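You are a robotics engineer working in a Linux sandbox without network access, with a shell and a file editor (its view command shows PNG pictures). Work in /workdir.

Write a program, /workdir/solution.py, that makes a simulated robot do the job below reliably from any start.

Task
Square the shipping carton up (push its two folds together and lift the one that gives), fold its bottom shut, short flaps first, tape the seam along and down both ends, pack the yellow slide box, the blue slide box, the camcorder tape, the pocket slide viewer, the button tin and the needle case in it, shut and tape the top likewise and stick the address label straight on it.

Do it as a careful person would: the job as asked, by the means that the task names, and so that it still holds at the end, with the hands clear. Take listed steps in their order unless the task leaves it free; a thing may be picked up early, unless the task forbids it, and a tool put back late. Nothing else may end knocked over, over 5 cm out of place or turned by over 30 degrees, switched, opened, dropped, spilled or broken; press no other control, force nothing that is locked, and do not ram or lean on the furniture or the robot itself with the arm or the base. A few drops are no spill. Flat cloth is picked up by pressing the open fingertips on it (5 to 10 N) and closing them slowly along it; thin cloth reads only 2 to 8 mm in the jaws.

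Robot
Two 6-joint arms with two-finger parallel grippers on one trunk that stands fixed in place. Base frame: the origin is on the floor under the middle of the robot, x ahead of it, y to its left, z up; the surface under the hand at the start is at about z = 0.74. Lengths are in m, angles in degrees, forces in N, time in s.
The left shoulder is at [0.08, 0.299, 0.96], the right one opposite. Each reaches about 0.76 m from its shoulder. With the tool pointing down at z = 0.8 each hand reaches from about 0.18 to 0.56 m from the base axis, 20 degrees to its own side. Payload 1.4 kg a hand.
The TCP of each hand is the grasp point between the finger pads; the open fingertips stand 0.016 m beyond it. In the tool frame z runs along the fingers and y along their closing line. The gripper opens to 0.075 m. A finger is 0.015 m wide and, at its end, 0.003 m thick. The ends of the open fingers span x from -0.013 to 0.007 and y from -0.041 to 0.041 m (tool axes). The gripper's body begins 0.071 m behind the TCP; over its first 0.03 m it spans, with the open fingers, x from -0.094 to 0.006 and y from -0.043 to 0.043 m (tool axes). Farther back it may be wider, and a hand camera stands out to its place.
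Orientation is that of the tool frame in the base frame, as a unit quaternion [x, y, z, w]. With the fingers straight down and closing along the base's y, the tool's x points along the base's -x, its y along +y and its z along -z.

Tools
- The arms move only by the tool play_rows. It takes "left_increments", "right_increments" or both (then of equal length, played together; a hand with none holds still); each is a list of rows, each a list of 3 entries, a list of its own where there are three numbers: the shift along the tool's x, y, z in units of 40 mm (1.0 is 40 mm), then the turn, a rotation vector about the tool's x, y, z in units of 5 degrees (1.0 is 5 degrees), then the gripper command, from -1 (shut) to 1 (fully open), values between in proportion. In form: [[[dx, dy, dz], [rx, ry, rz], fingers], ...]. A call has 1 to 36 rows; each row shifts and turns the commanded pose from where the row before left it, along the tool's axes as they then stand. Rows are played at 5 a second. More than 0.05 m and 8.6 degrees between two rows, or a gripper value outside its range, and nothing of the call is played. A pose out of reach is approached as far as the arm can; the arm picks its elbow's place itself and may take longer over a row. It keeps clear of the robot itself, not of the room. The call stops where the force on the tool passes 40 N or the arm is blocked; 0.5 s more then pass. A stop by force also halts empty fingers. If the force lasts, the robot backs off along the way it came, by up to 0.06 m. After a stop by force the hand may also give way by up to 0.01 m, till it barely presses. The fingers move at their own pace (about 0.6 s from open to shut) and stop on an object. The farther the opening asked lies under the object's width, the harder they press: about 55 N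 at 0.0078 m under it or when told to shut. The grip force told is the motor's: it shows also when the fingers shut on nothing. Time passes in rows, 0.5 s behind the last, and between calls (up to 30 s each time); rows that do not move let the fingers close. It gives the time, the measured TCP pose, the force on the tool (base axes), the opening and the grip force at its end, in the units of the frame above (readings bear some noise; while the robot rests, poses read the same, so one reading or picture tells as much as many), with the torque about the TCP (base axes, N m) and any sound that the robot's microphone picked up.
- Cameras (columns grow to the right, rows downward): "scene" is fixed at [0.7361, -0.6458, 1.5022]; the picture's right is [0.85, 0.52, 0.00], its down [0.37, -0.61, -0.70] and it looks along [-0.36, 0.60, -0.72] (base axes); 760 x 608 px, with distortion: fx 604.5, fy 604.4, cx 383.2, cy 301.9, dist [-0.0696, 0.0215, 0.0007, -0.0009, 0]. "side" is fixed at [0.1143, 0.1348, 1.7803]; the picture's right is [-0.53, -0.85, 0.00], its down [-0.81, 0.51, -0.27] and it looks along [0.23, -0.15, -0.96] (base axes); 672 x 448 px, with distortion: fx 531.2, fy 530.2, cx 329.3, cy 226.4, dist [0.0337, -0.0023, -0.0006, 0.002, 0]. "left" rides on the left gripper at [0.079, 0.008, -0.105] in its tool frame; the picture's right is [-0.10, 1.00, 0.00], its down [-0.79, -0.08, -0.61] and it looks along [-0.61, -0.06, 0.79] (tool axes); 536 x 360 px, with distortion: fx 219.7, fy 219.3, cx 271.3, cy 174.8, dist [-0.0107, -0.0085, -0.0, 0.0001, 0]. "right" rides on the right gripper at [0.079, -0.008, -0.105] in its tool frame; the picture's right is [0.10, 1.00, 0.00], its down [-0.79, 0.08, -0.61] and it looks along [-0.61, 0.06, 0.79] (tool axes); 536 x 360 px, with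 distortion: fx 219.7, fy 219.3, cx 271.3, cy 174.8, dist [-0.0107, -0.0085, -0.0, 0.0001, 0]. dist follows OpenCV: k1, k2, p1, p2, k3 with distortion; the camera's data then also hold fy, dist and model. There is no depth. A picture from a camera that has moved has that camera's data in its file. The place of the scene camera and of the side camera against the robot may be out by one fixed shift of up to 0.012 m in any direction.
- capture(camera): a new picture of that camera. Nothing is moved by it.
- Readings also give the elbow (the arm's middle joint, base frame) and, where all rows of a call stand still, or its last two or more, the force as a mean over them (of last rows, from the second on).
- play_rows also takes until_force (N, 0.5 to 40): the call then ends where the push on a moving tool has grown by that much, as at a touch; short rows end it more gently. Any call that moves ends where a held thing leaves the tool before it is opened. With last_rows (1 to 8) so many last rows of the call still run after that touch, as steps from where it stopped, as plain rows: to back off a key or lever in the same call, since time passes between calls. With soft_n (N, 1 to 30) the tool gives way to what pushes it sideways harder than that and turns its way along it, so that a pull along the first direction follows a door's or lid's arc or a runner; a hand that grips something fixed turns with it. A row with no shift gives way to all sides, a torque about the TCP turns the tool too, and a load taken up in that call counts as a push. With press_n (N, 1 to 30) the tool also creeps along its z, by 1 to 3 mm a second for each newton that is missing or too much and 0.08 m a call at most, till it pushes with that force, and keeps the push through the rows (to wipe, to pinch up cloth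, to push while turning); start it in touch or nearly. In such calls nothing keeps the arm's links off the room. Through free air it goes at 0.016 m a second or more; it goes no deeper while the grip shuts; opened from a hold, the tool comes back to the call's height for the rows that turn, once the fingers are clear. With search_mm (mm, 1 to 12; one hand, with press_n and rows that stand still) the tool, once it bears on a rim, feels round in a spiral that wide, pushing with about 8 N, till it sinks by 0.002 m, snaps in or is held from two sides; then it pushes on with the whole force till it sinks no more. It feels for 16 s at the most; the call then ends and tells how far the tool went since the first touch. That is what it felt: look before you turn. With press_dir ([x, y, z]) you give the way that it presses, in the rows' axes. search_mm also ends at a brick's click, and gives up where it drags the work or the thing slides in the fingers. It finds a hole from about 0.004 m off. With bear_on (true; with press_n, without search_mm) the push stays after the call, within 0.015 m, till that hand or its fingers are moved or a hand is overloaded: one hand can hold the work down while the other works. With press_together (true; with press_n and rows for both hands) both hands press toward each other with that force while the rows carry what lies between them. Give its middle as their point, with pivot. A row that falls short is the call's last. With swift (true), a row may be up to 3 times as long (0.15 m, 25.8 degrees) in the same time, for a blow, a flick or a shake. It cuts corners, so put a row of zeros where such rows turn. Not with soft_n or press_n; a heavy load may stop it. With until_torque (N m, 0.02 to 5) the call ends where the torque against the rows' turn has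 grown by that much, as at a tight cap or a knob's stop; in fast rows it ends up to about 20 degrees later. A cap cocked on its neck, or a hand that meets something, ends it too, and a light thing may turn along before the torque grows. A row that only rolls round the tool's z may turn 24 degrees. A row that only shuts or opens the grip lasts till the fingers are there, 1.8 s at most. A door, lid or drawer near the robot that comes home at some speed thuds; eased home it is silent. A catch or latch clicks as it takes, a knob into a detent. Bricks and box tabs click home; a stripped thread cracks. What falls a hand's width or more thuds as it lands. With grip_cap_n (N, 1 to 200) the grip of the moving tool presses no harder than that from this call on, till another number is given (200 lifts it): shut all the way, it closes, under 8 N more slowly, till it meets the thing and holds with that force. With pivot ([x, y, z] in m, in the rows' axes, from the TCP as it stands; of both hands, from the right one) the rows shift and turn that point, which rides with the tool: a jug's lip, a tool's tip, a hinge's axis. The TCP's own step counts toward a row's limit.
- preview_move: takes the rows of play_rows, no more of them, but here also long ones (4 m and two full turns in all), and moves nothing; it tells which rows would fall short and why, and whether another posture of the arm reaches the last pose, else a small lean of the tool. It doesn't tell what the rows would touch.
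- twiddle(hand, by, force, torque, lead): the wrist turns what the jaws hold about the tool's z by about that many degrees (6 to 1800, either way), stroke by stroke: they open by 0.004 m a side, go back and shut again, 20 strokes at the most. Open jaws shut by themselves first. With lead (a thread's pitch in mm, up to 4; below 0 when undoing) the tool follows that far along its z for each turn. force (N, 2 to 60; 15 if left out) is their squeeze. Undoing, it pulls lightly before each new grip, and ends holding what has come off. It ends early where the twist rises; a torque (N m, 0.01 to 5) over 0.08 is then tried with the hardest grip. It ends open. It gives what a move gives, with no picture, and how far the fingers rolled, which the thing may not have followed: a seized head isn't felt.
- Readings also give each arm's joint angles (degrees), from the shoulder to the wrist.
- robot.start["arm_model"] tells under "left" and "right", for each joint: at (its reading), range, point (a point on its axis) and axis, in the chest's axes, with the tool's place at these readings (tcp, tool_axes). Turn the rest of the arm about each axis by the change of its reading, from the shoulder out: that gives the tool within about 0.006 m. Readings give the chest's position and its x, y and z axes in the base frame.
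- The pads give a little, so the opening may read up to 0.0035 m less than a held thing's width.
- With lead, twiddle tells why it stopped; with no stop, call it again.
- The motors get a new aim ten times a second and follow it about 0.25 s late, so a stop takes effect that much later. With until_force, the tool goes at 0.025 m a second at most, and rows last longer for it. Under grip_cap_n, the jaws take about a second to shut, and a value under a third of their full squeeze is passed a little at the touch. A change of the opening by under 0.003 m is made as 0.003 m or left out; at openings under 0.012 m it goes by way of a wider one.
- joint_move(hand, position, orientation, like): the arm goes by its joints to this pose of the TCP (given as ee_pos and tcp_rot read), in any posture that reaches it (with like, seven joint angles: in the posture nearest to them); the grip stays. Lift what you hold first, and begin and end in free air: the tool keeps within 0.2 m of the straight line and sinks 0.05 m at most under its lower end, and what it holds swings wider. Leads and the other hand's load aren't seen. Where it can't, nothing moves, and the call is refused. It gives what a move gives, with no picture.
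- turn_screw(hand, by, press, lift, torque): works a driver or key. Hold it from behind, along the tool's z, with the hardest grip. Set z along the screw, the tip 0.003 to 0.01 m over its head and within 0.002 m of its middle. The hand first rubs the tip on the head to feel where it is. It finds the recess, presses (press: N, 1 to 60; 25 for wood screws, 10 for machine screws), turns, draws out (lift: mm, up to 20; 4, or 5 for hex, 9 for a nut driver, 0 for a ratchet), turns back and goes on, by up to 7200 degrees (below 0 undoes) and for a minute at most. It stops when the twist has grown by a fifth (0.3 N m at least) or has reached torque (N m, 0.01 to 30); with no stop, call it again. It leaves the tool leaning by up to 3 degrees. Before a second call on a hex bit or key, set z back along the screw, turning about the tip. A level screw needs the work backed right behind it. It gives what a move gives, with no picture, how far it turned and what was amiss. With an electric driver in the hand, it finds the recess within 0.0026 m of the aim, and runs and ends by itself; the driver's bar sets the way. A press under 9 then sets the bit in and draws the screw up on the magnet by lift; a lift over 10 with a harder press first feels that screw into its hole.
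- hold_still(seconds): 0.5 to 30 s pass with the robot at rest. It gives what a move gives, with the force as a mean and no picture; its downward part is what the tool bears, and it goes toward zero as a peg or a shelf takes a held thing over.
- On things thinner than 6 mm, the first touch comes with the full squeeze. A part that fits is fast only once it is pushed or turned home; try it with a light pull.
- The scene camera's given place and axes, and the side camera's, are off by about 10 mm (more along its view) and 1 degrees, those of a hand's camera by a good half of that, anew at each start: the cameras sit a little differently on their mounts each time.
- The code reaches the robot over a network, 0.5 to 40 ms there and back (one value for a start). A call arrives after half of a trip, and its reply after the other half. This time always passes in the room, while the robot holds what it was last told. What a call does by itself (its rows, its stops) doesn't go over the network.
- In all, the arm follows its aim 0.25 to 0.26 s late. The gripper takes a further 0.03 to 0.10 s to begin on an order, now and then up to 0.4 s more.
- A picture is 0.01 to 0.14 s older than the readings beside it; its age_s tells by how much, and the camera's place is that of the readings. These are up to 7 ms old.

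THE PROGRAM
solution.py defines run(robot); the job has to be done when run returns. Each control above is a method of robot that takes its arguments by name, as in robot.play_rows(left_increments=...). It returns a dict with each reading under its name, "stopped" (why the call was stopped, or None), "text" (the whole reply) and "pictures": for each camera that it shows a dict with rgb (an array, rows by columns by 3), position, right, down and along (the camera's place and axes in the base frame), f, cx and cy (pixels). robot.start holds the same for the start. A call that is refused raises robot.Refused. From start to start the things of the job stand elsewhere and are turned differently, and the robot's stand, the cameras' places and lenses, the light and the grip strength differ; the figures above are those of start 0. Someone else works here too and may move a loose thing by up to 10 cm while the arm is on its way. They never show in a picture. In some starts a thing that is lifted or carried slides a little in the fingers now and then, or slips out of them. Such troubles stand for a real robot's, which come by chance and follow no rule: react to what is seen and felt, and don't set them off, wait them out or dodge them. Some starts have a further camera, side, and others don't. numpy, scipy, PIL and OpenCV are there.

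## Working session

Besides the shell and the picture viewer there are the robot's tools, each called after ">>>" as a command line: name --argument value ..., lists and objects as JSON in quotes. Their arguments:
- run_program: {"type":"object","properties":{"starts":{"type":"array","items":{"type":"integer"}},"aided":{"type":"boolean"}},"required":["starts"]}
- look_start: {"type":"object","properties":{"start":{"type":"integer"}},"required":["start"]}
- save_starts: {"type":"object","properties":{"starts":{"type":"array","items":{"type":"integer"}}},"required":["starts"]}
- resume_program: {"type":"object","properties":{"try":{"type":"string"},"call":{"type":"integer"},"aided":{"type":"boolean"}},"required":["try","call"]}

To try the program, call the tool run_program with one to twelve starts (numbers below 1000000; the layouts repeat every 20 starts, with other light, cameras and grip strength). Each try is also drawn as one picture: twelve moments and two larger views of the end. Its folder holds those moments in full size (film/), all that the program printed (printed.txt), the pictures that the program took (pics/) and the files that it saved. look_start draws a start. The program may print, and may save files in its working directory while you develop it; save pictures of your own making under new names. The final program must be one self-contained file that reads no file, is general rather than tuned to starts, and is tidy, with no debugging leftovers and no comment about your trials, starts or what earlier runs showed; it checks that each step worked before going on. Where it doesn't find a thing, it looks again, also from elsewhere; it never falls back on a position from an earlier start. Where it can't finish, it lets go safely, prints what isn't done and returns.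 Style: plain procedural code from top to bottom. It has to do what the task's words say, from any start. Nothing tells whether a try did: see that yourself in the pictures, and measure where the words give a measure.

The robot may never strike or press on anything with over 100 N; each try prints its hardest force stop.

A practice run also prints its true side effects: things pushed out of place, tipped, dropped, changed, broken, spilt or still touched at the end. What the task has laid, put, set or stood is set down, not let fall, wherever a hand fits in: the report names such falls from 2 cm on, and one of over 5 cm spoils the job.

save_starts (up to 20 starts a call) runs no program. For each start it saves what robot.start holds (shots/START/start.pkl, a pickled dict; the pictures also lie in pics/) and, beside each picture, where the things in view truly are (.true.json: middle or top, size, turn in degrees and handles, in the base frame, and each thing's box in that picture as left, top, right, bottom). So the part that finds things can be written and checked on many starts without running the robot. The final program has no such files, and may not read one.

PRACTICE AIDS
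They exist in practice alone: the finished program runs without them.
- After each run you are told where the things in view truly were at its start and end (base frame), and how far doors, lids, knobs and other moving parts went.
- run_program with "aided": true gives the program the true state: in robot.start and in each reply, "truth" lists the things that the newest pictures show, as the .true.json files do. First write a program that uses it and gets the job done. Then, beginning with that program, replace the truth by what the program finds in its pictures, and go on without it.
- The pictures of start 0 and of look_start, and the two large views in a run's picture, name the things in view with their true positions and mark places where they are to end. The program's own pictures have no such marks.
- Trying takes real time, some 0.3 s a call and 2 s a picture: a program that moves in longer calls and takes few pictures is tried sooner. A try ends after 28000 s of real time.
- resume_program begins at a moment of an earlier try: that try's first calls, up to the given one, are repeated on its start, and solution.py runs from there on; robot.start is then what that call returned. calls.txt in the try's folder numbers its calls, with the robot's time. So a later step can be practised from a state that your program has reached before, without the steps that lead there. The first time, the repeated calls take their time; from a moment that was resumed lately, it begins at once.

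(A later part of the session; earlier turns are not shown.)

>>> run_program --starts '[4008,4313,5201,5303,5406,5502,5604,5709,5816,5917,6018,6108]' --aided true

```text
start 4008: the program ran to its end; ended at 1125 s after 966 calls; force stops 0; side effects: none; picture: runs/078_start4008/film.png
truly, at the start (base frame, m): shipping carton middle [0.314, -0.102, 0.751], turned -91.0 degrees; yellow slide box middle [0.517, 0.117, 0.764], turned -166.0 degrees; shipping carton inside top [0.272, -0.101, 0.827], turned -91.0 degrees; blue slide box middle [0.434, 0.268, 0.761], turned -17.0 degrees; camcorder tape middle [0.327, 0.241, 0.758], turned 96.0 degrees; pocket slide viewer middle [0.238, 0.084, 0.766], turned -91.0 degrees; button tin middle [0.254, 0.169, 0.762], turned 1.0 degrees; needle case middle [0.334, 0.078, 0.759], turned 13.0 degrees; address label middle [0.409, -0.604, 0.824], turned -91.0 degrees; shipping carton back wall middle [0.311, -0.252, 0.76], turned to 178.0 degrees (shut 90.0, open 0.0); shipping carton back bottom flap middle [0.225, -0.25, 0.76], turned to 0.0 degrees (shut 90.0, open 0.0); packing board middle [0.342, -0.208, 0.744], turned -91.0 degrees; shipping carton front bottom flap middle [0.228, -0.101, 0.751], turned to 0.0 degrees (shut 90.0, open 0.0); shipping carton left wall middle [0.315, -0.067, 0.757], turned to 2.0 degrees (shut 90.0, open 0.0); shipping carton left bottom flap middle [0.232, -0.065, 0.757], turned to 0.0 degrees (shut 90.0, open 0.0); shipping carton right wall middle [0.311, -0.287, 0.753], turned to 2.0 degrees (shut 90.0, open 0.0)
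truly, at the end (base frame, m): shipping carton middle [0.511, -0.066, 0.799], turned -58.0 degrees; yellow slide box middle [0.48, -0.083, 0.769], turned 124.0 degrees; shipping carton inside top [0.446, -0.107, 0.757], turned -58.0 degrees; blue slide box middle [0.418, -0.124, 0.769], turned -60.0 degrees; camcorder tape middle [0.465, -0.093, 0.793], turned 126.0 degrees; pocket slide viewer middle [0.521, -0.14, 0.773], turned -151.0 degrees; button tin middle [0.46, -0.184, 0.769], turned 40.0 degrees; needle case middle [0.416, -0.12, 0.795], turned -56.0 degrees; address label middle [0.449, -0.108, 0.85], turned 33.0 degrees; shipping carton back top flap middle [0.415, -0.13, 0.847], turned to 90.1 degrees (shut 90.0, open 0.0); shipping carton back wall middle [0.383, -0.151, 0.799], turned to 91.3 degrees (shut 90.0, open 0.0); shipping carton right top flap middle [0.486, -0.171, 0.843], turned to 89.8 degrees (shut 90.0, open 0.0); packing board middle [0.342, -0.208, 0.744], turned -91.0 degrees; red tape gun middle [0.349, -0.46, 0.778], turned 3.0 degrees; shipping carton left top flap middle [0.408, -0.046, 0.843], turned to 89.8 degrees (shut 90.0, open 0.0); shipping carton front top flap middle [0.479, -0.086, 0.847], turned to 89.8 degrees (shut 90.0, open 0.0)
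truly, parts that move: shipping carton back wall turns from 90 (shut) to 0 (open) degrees: 178 at the start, 45 to 178 on the way, 91.3 at the end; shipping carton back bottom flap turns from 90 (shut) to 0 (open) degrees: 0 at the start, -2.8 to 90 on the way, 90 at the end; shipping carton front bottom flap turns from 90 (shut) to 0 (open) degrees: 0 at the start, -4.7 to 90.3 on the way, 90 at the end; shipping carton left wall turns from 90 (shut) to 0 (open) degrees: 2 at the start, 2 to 135 on the way, 88.7 at the end; shipping carton left bottom flap turns from 90 (shut) to 0 (open) degrees: 0 at the start, 0 to 108.1 on the way, 89.7 at the end; shipping carton right wall turns from 90 (shut) to 0 (open) degrees: 2 at the start, 2 to 135 on the way, 88.7 at the end; shipping carton right bottom flap turns from 90 (shut) to 0 (open) degrees: -0 at the start, -0 to 105.5 on the way, 89.7 at the end; shipping carton back top flap turns from 90 (shut) to 0 (open) degrees: 0 at the start, -4.6 to 90.3 on the way, 90.1 at the end

start 4313: the program ran to its end; ended at 1145 s after 968 calls; force stops 0; side effects: none; picture: runs/078_start4313/film.png
truly, at the start (base frame, m): shipping carton middle [0.306, 0.021, 0.751], turned -89.0 degrees; yellow slide box middle [0.526, 0.175, 0.762], turned -172.0 degrees; shipping carton inside top [0.264, 0.021, 0.827], turned -89.0 degrees; blue slide box middle [0.524, 0.275, 0.762], turned -27.0 degrees; camcorder tape middle [0.263, 0.179, 0.758], turned -16.0 degrees; pocket slide viewer middle [0.246, 0.38, 0.766], turned 45.0 degrees; button tin middle [0.307, 0.279, 0.762], turned -76.0 degrees; needle case middle [0.344, 0.36, 0.759], turned 149.0 degrees; address label middle [0.416,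 -0.478, 0.824], turned -89.0 degrees; shipping carton front bottom flap middle [0.219, 0.02, 0.751], turned to 0.0 degrees (shut 90.0, open 0.0); shipping carton left wall middle [0.305, 0.056, 0.757], turned to 2.0 degrees (shut 90.0, open 0.0); shipping carton left bottom flap middle [0.223, 0.056, 0.757], turned to 0.0 degrees (shut 90.0, open 0.0); shipping carton back wall middle [0.307, -0.129, 0.76], turned to 178.0 degrees (shut 90.0, open 0.0); shipping carton back bottom flap middle [0.221, -0.13, 0.76], turned to 0.0 degrees (shut 90.0, open 0.0); packing board middle [0.337, -0.083, 0.744], turned -89.0 degrees; shipping carton left top flap middle [0.388, 0.057, 0.757], turned to 0.0 degrees (shut 90.0, open 0.0)
truly, at the end (base frame, m): shipping carton middle [0.495, -0.058, 0.799], turned -52.0 degrees; yellow slide box middle [0.463, -0.085, 0.771], turned 129.0 degrees; shipping carton inside top [0.434, -0.106, 0.757], turned -52.0 degrees; camcorder tape middle [0.452, -0.094, 0.795], turned -51.0 degrees; pocket slide viewer middle [0.513, -0.141, 0.773], turned -141.0 degrees; button tin middle [0.455, -0.181, 0.769], turned -84.0 degrees; needle case middle [0.407, -0.13, 0.796], turned 128.0 degrees; address label middle [0.432, -0.107, 0.849], turned 39.0 degrees; red tape gun middle [0.352, -0.336, 0.778], turned 5.0 degrees; shipping carton back top flap middle [0.408, -0.135, 0.847], turned to 90.1 degrees (shut 90.0, open 0.0); shipping carton back wall middle [0.378, -0.158, 0.799], turned to 92.5 degrees (shut 90.0, open 0.0); shipping carton right top flap middle [0.481, -0.167, 0.843], turned to 89.8 degrees (shut 90.0, open 0.0); shipping carton left top flap middle [0.392, -0.049, 0.843], turned to 89.8 degrees (shut 90.0, open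 0.0); label feeder middle [0.442, -0.477, 0.786], turned -89.0 degrees; shipping carton front top flap middle [0.465, -0.082, 0.847], turned to 90.0 degrees (shut 90.0, open 0.0); shipping carton right wall middle [0.505, -0.196, 0.799], turned to 87.5 degrees (shut 90.0, open 0.0)
truly, parts that move: shipping carton front bottom flap turns from 90 (shut) to 0 (open) degrees: 0 at the start, -4.6 to 90.3 on the way, 90 at the end; shipping carton left wall turns from 90 (shut) to 0 (open) degrees: 2 at the start, 2 to 135 on the way, 87.5 at the end; shipping carton left bottom flap turns from 90 (shut) to 0 (open) degrees: 0 at the start, 0 to 117 on the way, 89.7 at the end; shipping carton back wall turns from 90 (shut) to 0 (open) degrees: 178 at the start, 45 to 178 on the way, 92.5 at the end; shipping carton back bottom flap turns from 90 (shut) to 0 (open) degrees: 0 at the start, -3.2 to 90.3 on the way, 90 at the end; shipping carton left top flap turns from 90 (shut) to 0 (open) degrees: 0 at the start, 0 to 118.8 on the way, 89.8 at the end; shipping carton right bottom flap turns from 90 (shut) to 0 (open) degrees: -0 at the start, -0 to 108.8 on the way, 89.7 at the end; shipping carton right wall turns from 90 (shut) to 0 (open) degrees: 2 at the start, 2 to 135 on the way, 87.5 at the end

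start 5201: the program ran to its end; ended at 1082 s after 934 calls; force stops 0; side effects: none; picture: runs/078_start5201/film.png
truly, at the start (base frame, m): shipping carton middle [0.305, 0.116, 0.751], turned -90.0 degrees; yellow slide box middle [0.44, 0.301, 0.764], turned 0.0 degrees; shipping carton inside top [0.263, 0.116, 0.827], turned -90.0 degrees; blue slide box middle [0.47, 0.415, 0.764], turned -111.0 degrees; camcorder tape middle [0.33, 0.301, 0.758], turned 0.0 degrees; pocket slide viewer middle [0.225, 0.301, 0.766], turned -90.0 degrees; button tin middle [0.225, 0.389, 0.762], turned -90.0 degrees; needle case middle [0.314, 0.428, 0.759], turned -31.0 degrees; address label middle [0.411, -0.384, 0.824], turned -90.0 degrees; shipping carton back wall middle [0.306, -0.034, 0.76], turned to 178.0 degrees (shut 90.0, open 0.0); shipping carton back bottom flap middle [0.219, -0.034, 0.76], turned to 0.0 degrees (shut 90.0, open 0.0); shipping carton right wall middle [0.306, -0.069, 0.753], turned to 2.0 degrees (shut 90.0, open 0.0); packing board middle [0.335, 0.011, 0.744], turned -90.0 degrees; shipping carton right bottom flap middle [0.223, -0.069, 0.753], turned to -0.0 degrees (shut 90.0, open 0.0); shipping carton back top flap middle [0.392, -0.034, 0.76], turned to 0.0 degrees (shut 90.0, open 0.0); shipping carton front bottom flap middle [0.219, 0.116, 0.751], turned to 0.0 degrees (shut 90.0, open 0.0)
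truly, at the end (base frame, m): shipping carton middle [0.437, 0.05, 0.799], turned -60.0 degrees; shipping carton inside top [0.37, 0.012, 0.757], turned -60.0 degrees; blue slide box middle [0.342, -0.007, 0.769], turned 120.0 degrees; camcorder tape middle [0.39, 0.02, 0.793], turned -61.0 degrees; pocket slide viewer middle [0.441, -0.033, 0.773], turned -148.0 degrees; button tin middle [0.377, -0.073, 0.769], turned 104.0 degrees; needle case middle [0.339, -0.009, 0.794], turned -63.0 degrees; address label middle [0.372, 0.01, 0.849], turned 33.0 degrees; shipping carton left top flap middle [0.337, 0.074, 0.843], turned to 89.8 degrees (shut 90.0, open 0.0); red tape gun middle [0.351, -0.243, 0.778], turned 5.0 degrees; shipping carton left wall middle [0.316, 0.106, 0.799], turned to 87.6 degrees (shut 90.0, open 0.0); label feeder middle [0.437, -0.384, 0.786], turned -90.0 degrees; shipping carton right top flap middle [0.407, -0.056, 0.843], turned to 89.8 degrees (shut 90.0, open 0.0); shipping carton front top flap middle [0.404, 0.031, 0.847], turned to 90.1 degrees (shut 90.0, open 0.0); shipping carton back top flap middle [0.34, -0.013, 0.847], turned to 90.2 degrees (shut 90.0, open 0.0); shipping carton right wall middle [0.427, -0.088, 0.799], turned to 87.6 degrees (shut 90.0, open 0.0)
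truly, parts that move: shipping carton back wall turns from 90 (shut) to 0 (open) degrees: 178 at the start, 45 to 178 on the way, 92.4 at the end; shipping carton back bottom flap turns from 90 (shut) to 0 (open) degrees: 0 at the start, -2.6 to 90 on the way, 90 at the end; shipping carton right wall turns from 90 (shut) to 0 (open) degrees: 2 at the start, 2 to 135 on the way, 87.6 at the end; shipping carton right bottom flap turns from 90 (shut) to 0 (open) degrees: -0 at the start, -0 to 105.6 on the way, 89.7 at the end; shipping carton back top flap turns from 90 (shut) to 0 (open) degrees: 0 at the start, -4.4 to 90.3 on the way, 90.2 at the end; shipping carton front bottom flap turns from 90 (shut) to 0 (open) degrees: 0 at the start, -4.6 to 90.3 on the way, 89.9 at the end; shipping carton left wall turns from 90 (shut) to 0 (open) degrees: 2 at the start, 2 to 135 on the way, 87.6 at the end; shipping carton left bottom flap turns from 90 (shut) to 0 (open) degrees: 0 at the start, 0 to 115.8 on the way, 89.7 at the end

start 5303: the program ran to its end; ended at 1266 s after 1110 calls; force stops 0; side effects: none; picture: runs/078_start5303/film.png
truly, at the start (base frame, m): shipping carton middle [0.309, 0.099, 0.751], turned -89.0 degrees; yellow slide box middle [0.528, 0.388, 0.761], turned -80.0 degrees; shipping carton inside top [0.267, 0.099, 0.827], turned -89.0 degrees; blue slide box middle [0.446, 0.261, 0.764], turned -26.0 degrees; camcorder tape middle [0.331, 0.285, 0.758], turned 1.0 degrees; pocket slide viewer middle [0.245, 0.268, 0.766], turned 86.0 degrees; button tin middle [0.224, 0.371, 0.762], turned -89.0 degrees; needle case middle [0.319, 0.432, 0.759], turned 115.0 degrees; address label middle [0.423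, -0.399, 0.824], turned -89.0 degrees; shipping carton back wall middle [0.312, -0.05, 0.76], turned to 178.0 degrees (shut 90.0, open 0.0); shipping carton back bottom flap middle [0.225, -0.052, 0.76], turned to 0.0 degrees (shut 90.0, open 0.0); shipping carton front bottom flap middle [0.223, 0.098, 0.751], turned to 0.0 degrees (shut 90.0, open 0.0); packing board middle [0.341, -0.005, 0.744], turned -89.0 degrees; shipping carton left wall middle [0.308, 0.135, 0.757], turned to 2.0 degrees (shut 90.0, open 0.0); shipping carton left bottom flap middle [0.226, 0.133, 0.757], turned to 0.0 degrees (shut 90.0, open 0.0); shipping carton right wall middle [0.312, -0.086, 0.753], turned to 2.0 degrees (shut 90.0, open 0.0)
truly, at the end (base frame, m): shipping carton middle [0.473, 0.044, 0.799], turned -59.0 degrees; yellow slide box middle [0.445, 0.024, 0.769], turned 122.0 degrees; shipping carton inside top [0.407, 0.005, 0.757], turned -59.0 degrees; blue slide box middle [0.38, -0.012, 0.769], turned -60.0 degrees; camcorder tape middle [0.427, 0.023, 0.793], turned -61.0 degrees; pocket slide viewer middle [0.472, -0.039, 0.773], turned -57.0 degrees; button tin middle [0.412, -0.08, 0.769], turned 94.0 degrees; needle case middle [0.384, -0.016, 0.794], turned 123.0 degrees; address label middle [0.409, 0.011, 0.849], turned 31.0 degrees; red tape gun middle [0.362, -0.258, 0.778], turned 5.0 degrees; shipping carton left top flap middle [0.373, 0.067, 0.843], turned to 89.7 degrees (shut 90.0, open 0.0); shipping carton left wall middle [0.352, 0.099, 0.799], turned to 87.5 degrees (shut 90.0, open 0.0); label feeder middle [0.449, -0.398, 0.786], turned -89.0 degrees; shipping carton right top flap middle [0.445, -0.062, 0.843], turned to 89.7 degrees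 (shut 90.0, open 0.0); shipping carton back top flap middle [0.377, -0.02, 0.847], turned to 90.0 degrees (shut 90.0, open 0.0); shipping carton front top flap middle [0.44, 0.025, 0.847], turned to 89.5 degrees (shut 90.0, open 0.0)
truly, parts that move: shipping carton back wall turns from 90 (shut) to 0 (open) degrees: 178 at the start, 45 to 178 on the way, 92.5 at the end; shipping carton back bottom flap turns from 90 (shut) to 0 (open) degrees: 0 at the start, -2.3 to 90.3 on the way, 90 at the end; shipping carton front bottom flap turns from 90 (shut) to 0 (open) degrees: 0 at the start, -4.2 to 90.3 on the way, 90 at the end; shipping carton left wall turns from 90 (shut) to 0 (open) degrees: 2 at the start, 2 to 135 on the way, 87.5 at the end; shipping carton left bottom flap turns from 90 (shut) to 0 (open) degrees: 0 at the start, 0 to 108.9 on the way, 89.7 at the end; shipping carton right wall turns from 90 (shut) to 0 (open) degrees: 2 at the start, 2 to 135 on the way, 87.5 at the end; shipping carton left top flap turns from 90 (shut) to 0 (open) degrees: 0 at the start, 0 to 100.2 on the way, 89.7 at the end; shipping carton right bottom flap turns from 90 (shut) to 0 (open) degrees: -0 at the start, -0 to 106.8 on the way, 89.8 at the end

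start 5406: the program ran to its end; ended at 1144 s after 991 calls; force stops 0; side effects: none; picture: runs/078_start5406/film.png
truly, at the start (base frame, m): shipping carton middle [0.308, 0.103, 0.751], turned -90.0 degrees; yellow slide box middle [0.425, 0.264, 0.764], turned 59.0 degrees; shipping carton inside top [0.266, 0.103, 0.827], turned -90.0 degrees; blue slide box middle [0.525, 0.421, 0.762], turned 90.0 degrees; camcorder tape middle [0.333, 0.289, 0.758], turned 0.0 degrees; pocket slide viewer middle [0.228, 0.288, 0.766], turned -90.0 degrees; button tin middle [0.228, 0.376, 0.762], turned -90.0 degrees; needle case middle [0.33, 0.405, 0.759], turned -23.0 degrees; address label middle [0.414, -0.396, 0.824], turned -90.0 degrees; shipping carton back wall middle [0.308, -0.046, 0.76], turned to 178.0 degrees (shut 90.0, open 0.0); shipping carton back bottom flap middle [0.222, -0.047, 0.76], turned to 0.0 degrees (shut 90.0, open 0.0); packing board middle [0.338, -0.001, 0.744], turned -90.0 degrees; shipping carton front bottom flap middle [0.222, 0.103, 0.751], turned to 0.0 degrees (shut 90.0, open 0.0); shipping carton right wall middle [0.308, -0.082, 0.753], turned to 2.0 degrees (shut 90.0, open 0.0); shipping carton right bottom flap middle [0.226, -0.082, 0.753], turned to -0.0 degrees (shut 90.0, open 0.0); shipping carton left wall middle [0.308, 0.139, 0.757], turned to 2.0 degrees (shut 90.0, open 0.0)
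truly, at the end (base frame, m): shipping carton middle [0.46, 0.04, 0.799], turned -43.0 degrees; yellow slide box middle [0.432, 0.01, 0.769], turned -42.0 degrees; shipping carton inside top [0.408, -0.016, 0.757], turned -43.0 degrees; blue slide box middle [0.421, -0.001, 0.799], turned -42.0 degrees; camcorder tape middle [0.383, -0.043, 0.765], turned -41.0 degrees; pocket slide viewer middle [0.484, -0.041, 0.773], turned -133.0 degrees; button tin middle [0.435, -0.093, 0.769], turned 128.0 degrees; needle case middle [0.376, -0.041, 0.784], turned -44.0 degrees; address label middle [0.408, -0.011, 0.849], turned 47.0 degrees; red tape gun middle [0.356, -0.255, 0.778], turned 5.0 degrees; label feeder middle [0.44, -0.397, 0.786], turned -90.0 degrees; shipping carton left top flap middle [0.355, 0.033, 0.843], turned to 89.8 degrees (shut 90.0, open 0.0); shipping carton back top flap middle [0.383, -0.046, 0.847], turned to 90.1 degrees (shut 90.0, open 0.0); shipping carton left wall middle [0.326, 0.059, 0.799], turned to 89.1 degrees (shut 90.0, open 0.0); shipping carton back wall middle [0.357, -0.074, 0.799], turned to 90.9 degrees (shut 90.0, open 0.0); shipping carton right top flap middle [0.462, -0.068, 0.843], turned to 89.8 degrees (shut 90.0, open 0.0)
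truly, parts that move: shipping carton back wall turns from 90 (shut) to 0 (open) degrees: 178 at the start, 45 to 178 on the way, 90.9 at the end; shipping carton back bottom flap turns from 90 (shut) to 0 (open) degrees: 0 at the start, -2.5 to 90 on the way, 90 at the end; shipping carton front bottom flap turns from 90 (shut) to 0 (open) degrees: 0 at the start, -5.6 to 90.3 on the way, 90 at the end; shipping carton right wall turns from 90 (shut) to 0 (open) degrees: 2 at the start, 2 to 135 on the way, 89.1 at the end; shipping carton right bottom flap turns from 90 (shut) to 0 (open) degrees: -0 at the start, -0 to 112.2 on the way, 89.7 at the end; shipping carton left wall turns from 90 (shut) to 0 (open) degrees: 2 at the start, 2 to 135 on the way, 89.1 at the end; shipping carton left bottom flap turns from 90 (shut) to 0 (open) degrees: 0 at the start, 0 to 103.2 on the way, 89.7 at the end; shipping carton left top flap turns from 90 (shut) to 0 (open) degrees: 0 at the start, 0 to 120.6 on the way, 89.8 at the end

start 5502: the program ran to its end; ended at 1151 s after 1007 calls; force stops 0; side effects: none; picture: runs/078_start5502/film.png
truly, at the start (base frame, m): shipping carton middle [0.31, 0.105, 0.751], turned -90.0 degrees; yellow slide box middle [0.478, 0.163, 0.764], turned -1.0 degrees; shipping carton inside top [0.268, 0.105, 0.827], turned -90.0 degrees; blue slide box middle [0.504, 0.316, 0.764], turned -44.0 degrees; camcorder tape middle [0.379, 0.292, 0.758], turned -166.0 degrees; pocket slide viewer middle [0.23, 0.29, 0.766], turned -90.0 degrees; button tin middle [0.23, 0.378, 0.762], turned -90.0 degrees; needle case middle [0.336, 0.426, 0.759], turned -154.0 degrees; address label middle [0.415, -0.395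, 0.824], turned -90.0 degrees; shipping carton back wall middle [0.31, -0.045, 0.76], turned to 178.0 degrees (shut 90.0, open 0.0); shipping carton back bottom flap middle [0.224, -0.045, 0.76], turned to 0.0 degrees (shut 90.0, open 0.0); shipping carton right wall middle [0.31, -0.08, 0.753], turned to 2.0 degrees (shut 90.0, open 0.0); packing board middle [0.34, 0.0, 0.744], turned -90.0 degrees; shipping carton front bottom flap middle [0.224, 0.105, 0.751], turned to 0.0 degrees (shut 90.0, open 0.0); shipping carton back top flap middle [0.396, -0.045, 0.76], turned to 0.0 degrees (shut 90.0, open 0.0); shipping carton left wall middle [0.31, 0.14, 0.757], turned to 2.0 degrees (shut 90.0, open 0.0)
truly, at the end (base frame, m): shipping carton middle [0.461, 0.043, 0.799], turned -50.0 degrees; yellow slide box middle [0.43, 0.012, 0.769], turned -49.0 degrees; blue slide box middle [0.377, -0.03, 0.769], turned -51.0 degrees; camcorder tape middle [0.416, 0.011, 0.793], turned 131.0 degrees; pocket slide viewer middle [0.477, -0.04, 0.773], turned -138.0 degrees; button tin middle [0.426, -0.09, 0.769], turned 117.0 degrees; needle case middle [0.373, -0.03, 0.795], turned 131.0 degrees; address label middle [0.402, -0.012, 0.849], turned 41.0 degrees; red tape gun middle [0.352, -0.255, 0.778], turned 4.0 degrees; label feeder middle [0.441, -0.395, 0.786], turned -90.0 degrees; shipping carton left top flap middle [0.356, 0.048, 0.843], turned to 89.9 degrees (shut 90.0, open 0.0); shipping carton left wall middle [0.331, 0.076, 0.799], turned to 88.3 degrees (shut 90.0, open 0.0); shipping carton back top flap middle [0.375, -0.036, 0.847], turned to 90.2 degrees (shut 90.0, open 0.0); shipping carton right top flap middle [0.45, -0.066, 0.843], turned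 to 89.9 degrees (shut 90.0, open 0.0); shipping carton back wall middle [0.346, -0.06, 0.799], turned to 91.7 degrees (shut 90.0, open 0.0); shipping carton front top flap middle [0.431, 0.018, 0.847], turned to 90.1 degrees (shut 90.0, open 0.0)
truly, parts that move: shipping carton back wall turns from 90 (shut) to 0 (open) degrees: 178 at the start, 45 to 178 on the way, 91.7 at the end; shipping carton back bottom flap turns from 90 (shut) to 0 (open) degrees: 0 at the start, -4.4 to 90 on the way, 90 at the end; shipping carton right wall turns from 90 (shut) to 0 (open) degrees: 2 at the start, 2 to 135 on the way, 88.3 at the end; shipping carton front bottom flap turns from 90 (shut) to 0 (open) degrees: 0 at the start, -4.3 to 90.3 on the way, 90.1 at the end; shipping carton back top flap turns from 90 (shut) to 0 (open) degrees: 0 at the start, -3.9 to 90.3 on the way, 90.2 at the end; shipping carton left wall turns from 90 (shut) to 0 (open) degrees: 2 at the start, 2 to 135 on the way, 88.3 at the end; shipping carton left bottom flap turns from 90 (shut) to 0 (open) degrees: 0 at the start, 0 to 101.7 on the way, 89.7 at the end; shipping carton left top flap turns from 90 (shut) to 0 (open) degrees: 0 at the start, 0 to 117 on the way, 89.9 at the end

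start 5604: the program ran to its end; ended at 1117 s after 944 calls; force stops 0; side effects: none; picture: runs/078_start5604/film.png
truly, at the start (base frame, m): shipping carton middle [0.31, 0.155, 0.751], turned -90.0 degrees; yellow slide box middle [0.486, 0.177, 0.764], turned -36.0 degrees; shipping carton inside top [0.268, 0.155, 0.827], turned -90.0 degrees; blue slide box middle [0.474, 0.506, 0.764], turned -25.0 degrees; camcorder tape middle [0.343, 0.413, 0.758], turned 58.0 degrees; pocket slide viewer middle [0.23, 0.34, 0.766], turned -90.0 degrees; button tin middle [0.254, 0.453, 0.762], turned 85.0 degrees; needle case middle [0.29, 0.526, 0.754], turned 1.0 degrees; address label middle [0.415, -0.345, 0.824], turned -90.0 degrees; shipping carton back bottom flap middle [0.224, 0.005, 0.76], turned to 0.0 degrees (shut 90.0, open 0.0); shipping carton back wall middle [0.31, 0.005, 0.76], turned to 178.0 degrees (shut 90.0, open 0.0); shipping carton front bottom flap middle [0.224, 0.155, 0.751], turned to 0.0 degrees (shut 90.0, open 0.0); shipping carton right bottom flap middle [0.228, -0.03, 0.753], turned to -0.0 degrees (shut 90.0, open 0.0); packing board middle [0.34, 0.05, 0.744], turned -90.0 degrees; shipping carton right wall middle [0.31, -0.03, 0.753], turned to 2.0 degrees (shut 90.0, open 0.0); shipping carton left bottom flap middle [0.228, 0.19, 0.757], turned to 0.0 degrees (shut 90.0, open 0.0)
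truly, at the end (base frame, m): shipping carton middle [0.42, 0.071, 0.799], turned -69.0 degrees; yellow slide box middle [0.385, 0.054, 0.769], turned -66.0 degrees; shipping carton inside top [0.349, 0.043, 0.757], turned -69.0 degrees; blue slide box middle [0.318, 0.033, 0.769], turned -71.0 degrees; camcorder tape middle [0.37, 0.055, 0.795], turned -67.0 degrees; pocket slide viewer middle [0.415, -0.006, 0.773], turned 113.0 degrees; button tin middle [0.346, -0.035, 0.769], turned -68.0 degrees; needle case middle [0.318, 0.023, 0.794], turned -69.0 degrees; address label middle [0.342, 0.04, 0.849], turned 22.0 degrees; shipping carton left top flap middle [0.324, 0.109, 0.843], turned to 90.0 degrees (shut 90.0, open 0.0); shipping carton left wall middle [0.309, 0.144, 0.799], turned to 87.7 degrees (shut 90.0, open 0.0); shipping carton front top flap middle [0.385, 0.057, 0.847], turned to 90.3 degrees (shut 90.0, open 0.0); shipping carton back top flap middle [0.315, 0.024, 0.847], turned to 90.3 degrees (shut 90.0, open 0.0); red tape gun middle [0.357, -0.204, 0.778], turned 4.0 degrees; label feeder middle [0.441, -0.345, 0.786], turned -90.0 degrees; shipping carton back wall middle [0.279, 0.01, 0.799], turned to 92.3 degrees (shut 90.0, open 0.0)
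truly, parts that move: shipping carton back bottom flap turns from 90 (shut) to 0 (open) degrees: 0 at the start, -4.7 to 90 on the way, 90 at the end; shipping carton back wall turns from 90 (shut) to 0 (open) degrees: 178 at the start, 45 to 178 on the way, 92.3 at the end; shipping carton front bottom flap turns from 90 (shut) to 0 (open) degrees: 0 at the start, -5 to 90.3 on the way, 90 at the end; shipping carton right bottom flap turns from 90 (shut) to 0 (open) degrees: -0 at the start, -0 to 99.3 on the way, 89.7 at the end; shipping carton right wall turns from 90 (shut) to 0 (open) degrees: 2 at the start, 2 to 135 on the way, 87.7 at the end; shipping carton left bottom flap turns from 90 (shut) to 0 (open) degrees: 0 at the start, 0 to 106.1 on the way, 89.7 at the end; shipping carton left wall turns from 90 (shut) to 0 (open) degrees: 2 at the start, 2 to 135 on the way, 87.7 at the end; shipping carton left top flap turns from 90 (shut) to 0 (open) degrees: 0 at the start, 0 to 108.2 on the way, 90 at the end

start 5709: the program ran to its end; ended at 1172 s after 1042 calls; force stops 0; side effects: none; picture: runs/078_start5709/film.png
truly, at the start (base frame, m): shipping carton middle [0.31, 0.06, 0.751], turned -91.0 degrees; yellow slide box middle [0.472, 0.221, 0.764], turned -101.0 degrees; shipping carton inside top [0.268, 0.06, 0.827], turned -91.0 degrees; blue slide box middle [0.51, 0.383, 0.764], turned -109.0 degrees; camcorder tape middle [0.323, 0.24, 0.758], turned 172.0 degrees; pocket slide viewer middle [0.232, 0.246, 0.766], turned -91.0 degrees; button tin middle [0.234, 0.334, 0.762], turned -91.0 degrees; needle case middle [0.332, 0.409, 0.759], turned -121.0 degrees; address label middle [0.408, -0.441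, 0.824], turned -91.0 degrees; shipping carton front bottom flap middle [0.224, 0.061, 0.751], turned to 0.0 degrees (shut 90.0, open 0.0); shipping carton left bottom flap middle [0.228, 0.096, 0.757], turned to 0.0 degrees (shut 90.0, open 0.0); shipping carton left wall middle [0.31, 0.095, 0.757], turned to 2.0 degrees (shut 90.0, open 0.0); shipping carton back bottom flap middle [0.222, -0.089, 0.76], turned to 0.0 degrees (shut 90.0, open 0.0); shipping carton back wall middle [0.308, -0.09, 0.76], turned to 178.0 degrees (shut 90.0, open 0.0); packing board middle [0.339, -0.045, 0.744], turned -91.0 degrees; shipping carton left top flap middle [0.393, 0.094, 0.757], turned to 0.0 degrees (shut 90.0, open 0.0)
truly, at the end (base frame, m): shipping carton middle [0.466, -0.008, 0.799], turned -51.0 degrees; yellow slide box middle [0.43, -0.033, 0.769], turned 129.0 degrees; shipping carton inside top [0.406, -0.057, 0.757], turned -51.0 degrees; blue slide box middle [0.37, -0.073, 0.77], turned 126.0 degrees; camcorder tape middle [0.415, -0.04, 0.794], turned 129.0 degrees; pocket slide viewer middle [0.473, -0.086, 0.773], turned -142.0 degrees; needle case middle [0.372, -0.077, 0.794], turned 128.0 degrees; address label middle [0.399, -0.052, 0.85], turned 39.0 degrees; red tape gun middle [0.351, -0.3, 0.778], turned 4.0 degrees; shipping carton back top flap middle [0.377, -0.082, 0.847], turned to 90.2 degrees (shut 90.0, open 0.0); shipping carton back wall middle [0.347, -0.106, 0.799], turned to 90.2 degrees (shut 90.0, open 0.0); shipping carton right top flap middle [0.453, -0.114, 0.843], turned to 89.8 degrees (shut 90.0, open 0.0); label feeder middle [0.434, -0.442, 0.786], turned -91.0 degrees; shipping carton left top flap middle [0.36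, 0.0, 0.843], turned to 89.8 degrees (shut 90.0, open 0.0); shipping carton left wall middle [0.335, 0.029, 0.799], turned to 89.8 degrees (shut 90.0, open 0.0); shipping carton right wall middle [0.477, -0.144, 0.799], turned to 89.8 degrees (shut 90.0, open 0.0)
truly, parts that move: shipping carton front bottom flap turns from 90 (shut) to 0 (open) degrees: 0 at the start, -5.7 to 90.3 on the way, 90 at the end; shipping carton left bottom flap turns from 90 (shut) to 0 (open) degrees: 0 at the start, 0 to 109.1 on the way, 89.7 at the end; shipping carton left wall turns from 90 (shut) to 0 (open) degrees: 2 at the start, 2 to 135 on the way, 89.8 at the end; shipping carton back bottom flap turns from 90 (shut) to 0 (open) degrees: 0 at the start, -2.6 to 90 on the way, 90 at the end; shipping carton back wall turns from 90 (shut) to 0 (open) degrees: 178 at the start, 45 to 178 on the way, 90.2 at the end; shipping carton left top flap turns from 90 (shut) to 0 (open) degrees: 0 at the start, -1.4 to 113.9 on the way, 89.8 at the end; shipping carton right wall turns from 90 (shut) to 0 (open) degrees: 2 at the start, 2 to 135 on the way, 89.8 at the end; shipping carton right bottom flap turns from 90 (shut) to 0 (open) degrees: -0 at the start, -0 to 107.8 on the way, 89.7 at the end

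start 5816: the program ran to its end; ended at 1126 s after 983 calls; force stops 0; side effects: none; picture: runs/078_start5816/film.png
truly, at the start (base frame, m): shipping carton middle [0.315, 0.114, 0.751], turned -90.0 degrees; yellow slide box middle [0.5, 0.227, 0.764], turned 98.0 degrees; shipping carton inside top [0.273, 0.114, 0.827], turned -90.0 degrees; blue slide box middle [0.513, 0.427, 0.764], turned 10.0 degrees; camcorder tape middle [0.369, 0.3, 0.758], turned 25.0 degrees; pocket slide viewer middle [0.236, 0.3, 0.766], turned -90.0 degrees; button tin middle [0.374, 0.457, 0.762], turned 146.0 degrees; needle case middle [0.278, 0.461, 0.759], turned -156.0 degrees; address label middle [0.416, -0.387, 0.824], turned -90.0 degrees; shipping carton back wall middle [0.314, -0.036, 0.76], turned to 178.0 degrees (shut 90.0, open 0.0); shipping carton back bottom flap middle [0.227, -0.035, 0.76], turned to 0.0 degrees (shut 90.0, open 0.0); packing board middle [0.344, 0.009, 0.744], turned -90.0 degrees; shipping carton right wall middle [0.313, -0.071, 0.753], turned to 2.0 degrees (shut 90.0, open 0.0); shipping carton right bottom flap middle [0.231, -0.07, 0.753], turned to -0.0 degrees (shut 90.0, open 0.0); shipping carton front bottom flap middle [0.229, 0.115, 0.751], turned to 0.0 degrees (shut 90.0, open 0.0); shipping carton back top flap middle [0.4, -0.036, 0.76], turned to 0.0 degrees (shut 90.0, open 0.0)
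truly, at the end (base frame, m): shipping carton middle [0.449, 0.057, 0.799], turned -58.0 degrees; yellow slide box middle [0.413, 0.034, 0.769], turned 123.0 degrees; shipping carton inside top [0.384, 0.017, 0.757], turned -58.0 degrees; blue slide box middle [0.356, -0.003, 0.769], turned -58.0 degrees; camcorder tape middle [0.406, 0.02, 0.793], turned -57.0 degrees; pocket slide viewer middle [0.461, -0.03, 0.773], turned -61.0 degrees; button tin middle [0.395, -0.062, 0.769], turned 70.0 degrees; needle case middle [0.353, -0.006, 0.794], turned 125.0 degrees; address label middle [0.377, 0.012, 0.849], turned 31.0 degrees; red tape gun middle [0.358, -0.246, 0.778], turned 4.0 degrees; shipping carton left top flap middle [0.347, 0.078, 0.843], turned to 89.9 degrees (shut 90.0, open 0.0); shipping carton left wall middle [0.326, 0.11, 0.799], turned to 88.2 degrees (shut 90.0, open 0.0); label feeder middle [0.442, -0.387, 0.786], turned -90.0 degrees; shipping carton right top flap middle [0.423, -0.049, 0.843], turned to 89.9 degrees (shut 90.0, open 0.0); shipping carton front top flap middle [0.417, 0.037, 0.847], turned to 89.9 degrees (shut 90.0, open 0.0); shipping carton back top flap middle [0.353, -0.008, 0.847], turned to 90.2 degrees (shut 90.0, open 0.0)
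truly, parts that move: shipping carton back wall turns from 90 (shut) to 0 (open) degrees: 178 at the start, 45 to 178 on the way, 91.8 at the end; shipping carton back bottom flap turns from 90 (shut) to 0 (open) degrees: 0 at the start, -10.1 to 90.3 on the way, 90 at the end; shipping carton right wall turns from 90 (shut) to 0 (open) degrees: 2 at the start, 2 to 135 on the way, 88.2 at the end; shipping carton right bottom flap turns from 90 (shut) to 0 (open) degrees: -0 at the start, -0 to 99.8 on the way, 89.7 at the end; shipping carton front bottom flap turns from 90 (shut) to 0 (open) degrees: 0 at the start, -5.1 to 90.3 on the way, 90 at the end; shipping carton back top flap turns from 90 (shut) to 0 (open) degrees: 0 at the start, -4.9 to 90.3 on the way, 90.2 at the end; shipping carton left bottom flap turns from 90 (shut) to 0 (open) degrees: 0 at the start, 0 to 105 on the way, 89.7 at the end; shipping carton left wall turns from 90 (shut) to 0 (open) degrees: 2 at the start, 2 to 135 on the way, 88.2 at the end

start 5917: the program ran to its end; ended at 1163 s after 997 calls; force stops 0; side effects: none; picture: runs/078_start5917/film.png
truly, at the start (base frame, m): shipping carton middle [0.306, 0.115, 0.751], turned -89.0 degrees; yellow slide box middle [0.535, 0.292, 0.761], turned -143.0 degrees; shipping carton inside top [0.264, 0.115, 0.827], turned -89.0 degrees; blue slide box middle [0.487, 0.435, 0.764], turned -13.0 degrees; camcorder tape middle [0.346, 0.318, 0.758], turned 168.0 degrees; pocket slide viewer middle [0.243, 0.293, 0.766], turned -3.0 degrees; button tin middle [0.272, 0.405, 0.762], turned 160.0 degrees; needle case middle [0.308, 0.487, 0.754], turned 1.0 degrees; address label middle [0.417,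 -0.383, 0.824], turned -89.0 degrees; shipping carton front bottom flap middle [0.219, 0.114, 0.751], turned to 0.0 degrees (shut 90.0, open 0.0); shipping carton back bottom flap middle [0.221, -0.036, 0.76], turned to 0.0 degrees (shut 90.0, open 0.0); shipping carton back wall middle [0.308, -0.035, 0.76], turned to 178.0 degrees (shut 90.0, open 0.0); shipping carton left bottom flap middle [0.223, 0.149, 0.757], turned to 0.0 degrees (shut 90.0, open 0.0); shipping carton left wall middle [0.305, 0.15, 0.757], turned to 2.0 degrees (shut 90.0, open 0.0); packing board middle [0.337, 0.011, 0.744], turned -89.0 degrees; shipping carton right wall middle [0.308, -0.07, 0.753], turned to 2.0 degrees (shut 90.0, open 0.0)
truly, at the end (base frame, m): shipping carton middle [0.43, 0.041, 0.799], turned -62.0 degrees; yellow slide box middle [0.396, 0.022, 0.769], turned 119.0 degrees; blue slide box middle [0.33, -0.011, 0.769], turned -62.0 degrees; camcorder tape middle [0.377, 0.024, 0.793], turned 119.0 degrees; pocket slide viewer middle [0.432, -0.038, 0.773], turned 29.0 degrees; button tin middle [0.367, -0.078, 0.769], turned 8.0 degrees; needle case middle [0.33, -0.012, 0.794], turned -62.0 degrees; address label middle [0.37, 0.002, 0.849], turned 28.0 degrees; shipping carton left top flap middle [0.328, 0.07, 0.843], turned to 89.9 degrees (shut 90.0, open 0.0); red tape gun middle [0.358, -0.241, 0.778], turned 5.0 degrees; shipping carton left wall middle [0.31, 0.103, 0.799], turned to 89.0 degrees (shut 90.0, open 0.0); label feeder middle [0.443, -0.383, 0.786], turned -89.0 degrees; shipping carton right top flap middle [0.396, -0.061, 0.843], turned to 89.9 degrees (shut 90.0, open 0.0); shipping carton front top flap middle [0.396, 0.024, 0.847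], turned to 90.1 degrees (shut 90.0, open 0.0); shipping carton back top flap middle [0.329, -0.015, 0.847], turned to 90.2 degrees (shut 90.0, open 0.0); shipping carton right wall middle [0.414, -0.094, 0.799], turned to 89.0 degrees (shut 90.0, open 0.0)
truly, parts that move: shipping carton front bottom flap turns from 90 (shut) to 0 (open) degrees: 0 at the start, -4.8 to 90.3 on the way, 90 at the end; shipping carton back bottom flap turns from 90 (shut) to 0 (open) degrees: 0 at the start, -14.1 to 90.3 on the way, 90 at the end; shipping carton back wall turns from 90 (shut) to 0 (open) degrees: 178 at the start, 45 to 178 on the way, 91 at the end; shipping carton left bottom flap turns from 90 (shut) to 0 (open) degrees: 0 at the start, 0 to 98 on the way, 89.7 at the end; shipping carton left wall turns from 90 (shut) to 0 (open) degrees: 2 at the start, 2 to 135 on the way, 89 at the end; shipping carton right wall turns from 90 (shut) to 0 (open) degrees: 2 at the start, 2 to 135 on the way, 89 at the end; shipping carton left top flap turns from 90 (shut) to 0 (open) degrees: 0 at the start, 0 to 108.5 on the way, 89.9 at the end; shipping carton front top flap turns from 90 (shut) to 0 (open) degrees: 0 at the start, -9.3 to 90.2 on the way, 90.1 at the end

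start 6018: the program ran to its end; ended at 1131 s after 964 calls; force stops 0; side effects: none; picture: runs/078_start6018/film.png
truly, at the start (base frame, m): shipping carton middle [0.315, 0.006, 0.751], turned -90.0 degrees; yellow slide box middle [0.522, 0.188, 0.764], turned 88.0 degrees; shipping carton inside top [0.272, 0.006, 0.827], turned -90.0 degrees; blue slide box middle [0.515, 0.29, 0.764], turned 116.0 degrees; camcorder tape middle [0.375, 0.341, 0.758], turned -97.0 degrees; pocket slide viewer middle [0.234, 0.191, 0.766], turned -90.0 degrees; button tin middle [0.233, 0.279, 0.762], turned -90.0 degrees; needle case middle [0.275, 0.373, 0.757], turned 94.0 degrees; address label middle [0.422, -0.493, 0.824], turned -90.0 degrees; shipping carton back bottom flap middle [0.229, -0.144, 0.76], turned to 0.0 degrees (shut 90.0, open 0.0); shipping carton back wall middle [0.315, -0.144, 0.76], turned to 178.0 degrees (shut 90.0, open 0.0); shipping carton front bottom flap middle [0.228, 0.006, 0.751], turned to 0.0 degrees (shut 90.0, open 0.0); shipping carton left bottom flap middle [0.232, 0.041, 0.757], turned to 0.0 degrees (shut 90.0, open 0.0); shipping carton left wall middle [0.314, 0.041, 0.757], turned to 2.0 degrees (shut 90.0, open 0.0); packing board middle [0.345, -0.099, 0.744], turned -90.0 degrees; shipping carton right bottom flap middle [0.233, -0.179, 0.753], turned to -0.0 degrees (shut 90.0, open 0.0)
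truly, at the end (base frame, m): shipping carton middle [0.508, -0.057, 0.799], turned -55.0 degrees; yellow slide box middle [0.474, -0.081, 0.769], turned 127.0 degrees; shipping carton inside top [0.445, -0.101, 0.757], turned -55.0 degrees; blue slide box middle [0.418, -0.123, 0.769], turned 125.0 degrees; camcorder tape middle [0.463, -0.089, 0.793], turned 124.0 degrees; pocket slide viewer middle [0.52, -0.14, 0.773], turned -59.0 degrees; button tin middle [0.465, -0.181, 0.769], turned -38.0 degrees; needle case middle [0.421, -0.121, 0.794], turned -54.0 degrees; address label middle [0.449, -0.103, 0.851], turned 35.0 degrees; red tape gun middle [0.361, -0.352, 0.778], turned 4.0 degrees; shipping carton back top flap middle [0.417, -0.128, 0.847], turned to 90.2 degrees (shut 90.0, open 0.0); shipping carton back wall middle [0.385, -0.15, 0.799], turned to 92.4 degrees (shut 90.0, open 0.0); shipping carton right top flap middle [0.488, -0.165, 0.843], turned to 89.8 degrees (shut 90.0, open 0.0); shipping carton left top flap middle [0.405, -0.042, 0.843], turned to 89.8 degrees (shut 90.0, open 0.0); shipping carton front top flap middle [0.476, -0.079, 0.848], turned to 89.3 degrees (shut 90.0, open 0.0); shipping carton right wall middle [0.511, -0.195, 0.799], turned to 87.6 degrees (shut 90.0, open 0.0)
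truly, parts that move: shipping carton back bottom flap turns from 90 (shut) to 0 (open) degrees: 0 at the start, -4.7 to 90 on the way, 90 at the end; shipping carton back wall turns from 90 (shut) to 0 (open) degrees: 178 at the start, 45 to 178 on the way, 92.4 at the end; shipping carton front bottom flap turns from 90 (shut) to 0 (open) degrees: 0 at the start, -5.3 to 90.3 on the way, 90 at the end; shipping carton left bottom flap turns from 90 (shut) to 0 (open) degrees: 0 at the start, 0 to 103.3 on the way, 89.7 at the end; shipping carton left wall turns from 90 (shut) to 0 (open) degrees: 2 at the start, 2 to 135 on the way, 87.6 at the end; shipping carton right bottom flap turns from 90 (shut) to 0 (open) degrees: -0 at the start, -0 to 106.9 on the way, 89.7 at the end; shipping carton right wall turns from 90 (shut) to 0 (open) degrees: 2 at the start, 2 to 135 on the way, 87.6 at the end; shipping carton right top flap turns from 90 (shut) to 0 (open) degrees: -0 at the start, -1.9 to 99 on the way, 89.8 at the end

start 6108: the program ran to its end; ended at 1127 s after 978 calls; force stops 0; side effects: none; picture: runs/078_start6108/film.png
truly, at the start (base frame, m): shipping carton middle [0.314, -0.102, 0.751], turned -91.0 degrees; yellow slide box middle [0.517, 0.117, 0.764], turned -166.0 degrees; shipping carton inside top [0.272, -0.101, 0.827], turned -91.0 degrees; blue slide box middle [0.434, 0.268, 0.761], turned -17.0 degrees; camcorder tape middle [0.327, 0.241, 0.758], turned 96.0 degrees; pocket slide viewer middle [0.238, 0.084, 0.766], turned -91.0 degrees; button tin middle [0.254, 0.169, 0.762], turned 1.0 degrees; needle case middle [0.334, 0.078, 0.759], turned 13.0 degrees; address label middle [0.409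, -0.604, 0.824], turned -91.0 degrees; shipping carton left wall middle [0.315, -0.067, 0.757], turned to 2.0 degrees (shut 90.0, open 0.0); shipping carton front bottom flap middle [0.228, -0.101, 0.751], turned to 0.0 degrees (shut 90.0, open 0.0); shipping carton left bottom flap middle [0.232, -0.065, 0.757], turned to 0.0 degrees (shut 90.0, open 0.0); shipping carton back wall middle [0.311, -0.252, 0.76], turned to 178.0 degrees (shut 90.0, open 0.0); packing board middle [0.342, -0.208, 0.744], turned -91.0 degrees; shipping carton front top flap middle [0.4, -0.104, 0.751], turned to 0.0 degrees (shut 90.0, open 0.0); shipping carton left top flap middle [0.397, -0.069, 0.757], turned to 0.0 degrees (shut 90.0, open 0.0)
truly, at the end (base frame, m): shipping carton middle [0.511, -0.064, 0.799], turned -57.0 degrees; camcorder tape middle [0.465, -0.097, 0.797], turned 120.0 degrees; pocket slide viewer middle [0.522, -0.139, 0.773], turned -151.0 degrees; button tin middle [0.465, -0.184, 0.769], turned 43.0 degrees; needle case middle [0.418, -0.13, 0.794], turned -56.0 degrees; address label middle [0.446, -0.106, 0.849], turned 35.0 degrees; shipping carton back top flap middle [0.419, -0.133, 0.847], turned to 90.3 degrees (shut 90.0, open 0.0); shipping carton back wall middle [0.387, -0.154, 0.799], turned to 92.5 degrees (shut 90.0, open 0.0); shipping carton right top flap middle [0.488, -0.171, 0.843], turned to 89.9 degrees (shut 90.0, open 0.0); red tape gun middle [0.352, -0.458, 0.778], turned 3.0 degrees; packing board middle [0.342, -0.208, 0.744], turned -91.0 degrees; shipping carton left top flap middle [0.41, -0.046, 0.843], turned to 89.9 degrees (shut 90.0, open 0.0); shipping carton front top flap middle [0.479, -0.085, 0.847], turned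 to 90.2 degrees (shut 90.0, open 0.0); shipping carton right wall middle [0.511, -0.202, 0.799], turned to 87.5 degrees (shut 90.0, open 0.0); shipping carton back bottom flap middle [0.419, -0.133, 0.751], turned to 90.0 degrees (shut 90.0, open 0.0); shipping carton right bottom flap middle [0.488, -0.171, 0.754], turned to 89.7 degrees (shut 90.0, open 0.0)
truly, parts that move: shipping carton left wall turns from 90 (shut) to 0 (open) degrees: 2 at the start, 2 to 135 on the way, 87.5 at the end; shipping carton front bottom flap turns from 90 (shut) to 0 (open) degrees: 0 at the start, -4.4 to 90.3 on the way, 90 at the end; shipping carton left bottom flap turns from 90 (shut) to 0 (open) degrees: 0 at the start, 0 to 106.4 on the way, 89.7 at the end; shipping carton back wall turns from 90 (shut) to 0 (open) degrees: 178 at the start, 45 to 178 on the way, 92.5 at the end; shipping carton front top flap turns from 90 (shut) to 0 (open) degrees: 0 at the start, -11.4 to 90.3 on the way, 90.2 at the end; shipping carton left top flap turns from 90 (shut) to 0 (open) degrees: 0 at the start, -0.1 to 117.1 on the way, 89.9 at the end; shipping carton back bottom flap turns from 90 (shut) to 0 (open) degrees: 0 at the start, -6 to 90 on the way, 90 at the end; shipping carton right bottom flap turns from 90 (shut) to 0 (open) degrees: -0 at the start, -0 to 102.8 on the way, 89.7 at the end
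```

```bash
cd /workdir; for d in runs/078_*; do echo "== $(basename $d) $(grep -c ' pick \[' $d/log.txt) picks"; awk '/CHECK/{c=$2} /STOP|out of reach|thud|FAILED|LEANT/{ if ($0 ~ /left the tool/ && (c=="tube"||c=="taped"||c~/clear/)) next; print c, $0}' $d/log.txt | sed 's/the commanded pose is now the measured one//; s/approached as far as the arm can//; s/  */ /g' | cut -c1-150 | head -8; done
```

```text
== 078_start4008 8 picks
== 078_start4313 7 picks
upright TXT 511 left hand out of reach, : row 1 (row 1: the arm would meet the robot's body; short by 0.004 m and 0.0 degrees)
== 078_start5201 7 picks
== 078_start5303 8 picks
== 078_start5406 7 picks
== 078_start5502 8 picks
== 078_start5604 7 picks
== 078_start5709 9 picks
upright STOP 506 stopped in row 4 (left hand): the held thing left the tool; 
== 078_start5816 8 picks
== 078_start5917 7 picks
folded STOP 313 stopped in row 3 (right hand): the held thing left the tool; 
== 078_start6018 7 picks
camcorder1 STOP 597 stopped in row 5 (left hand): the held thing left the tool; 
label STOP 934 stopped in row 3 (right hand): the held thing left the tool; 
== 078_start6108 7 picks
```

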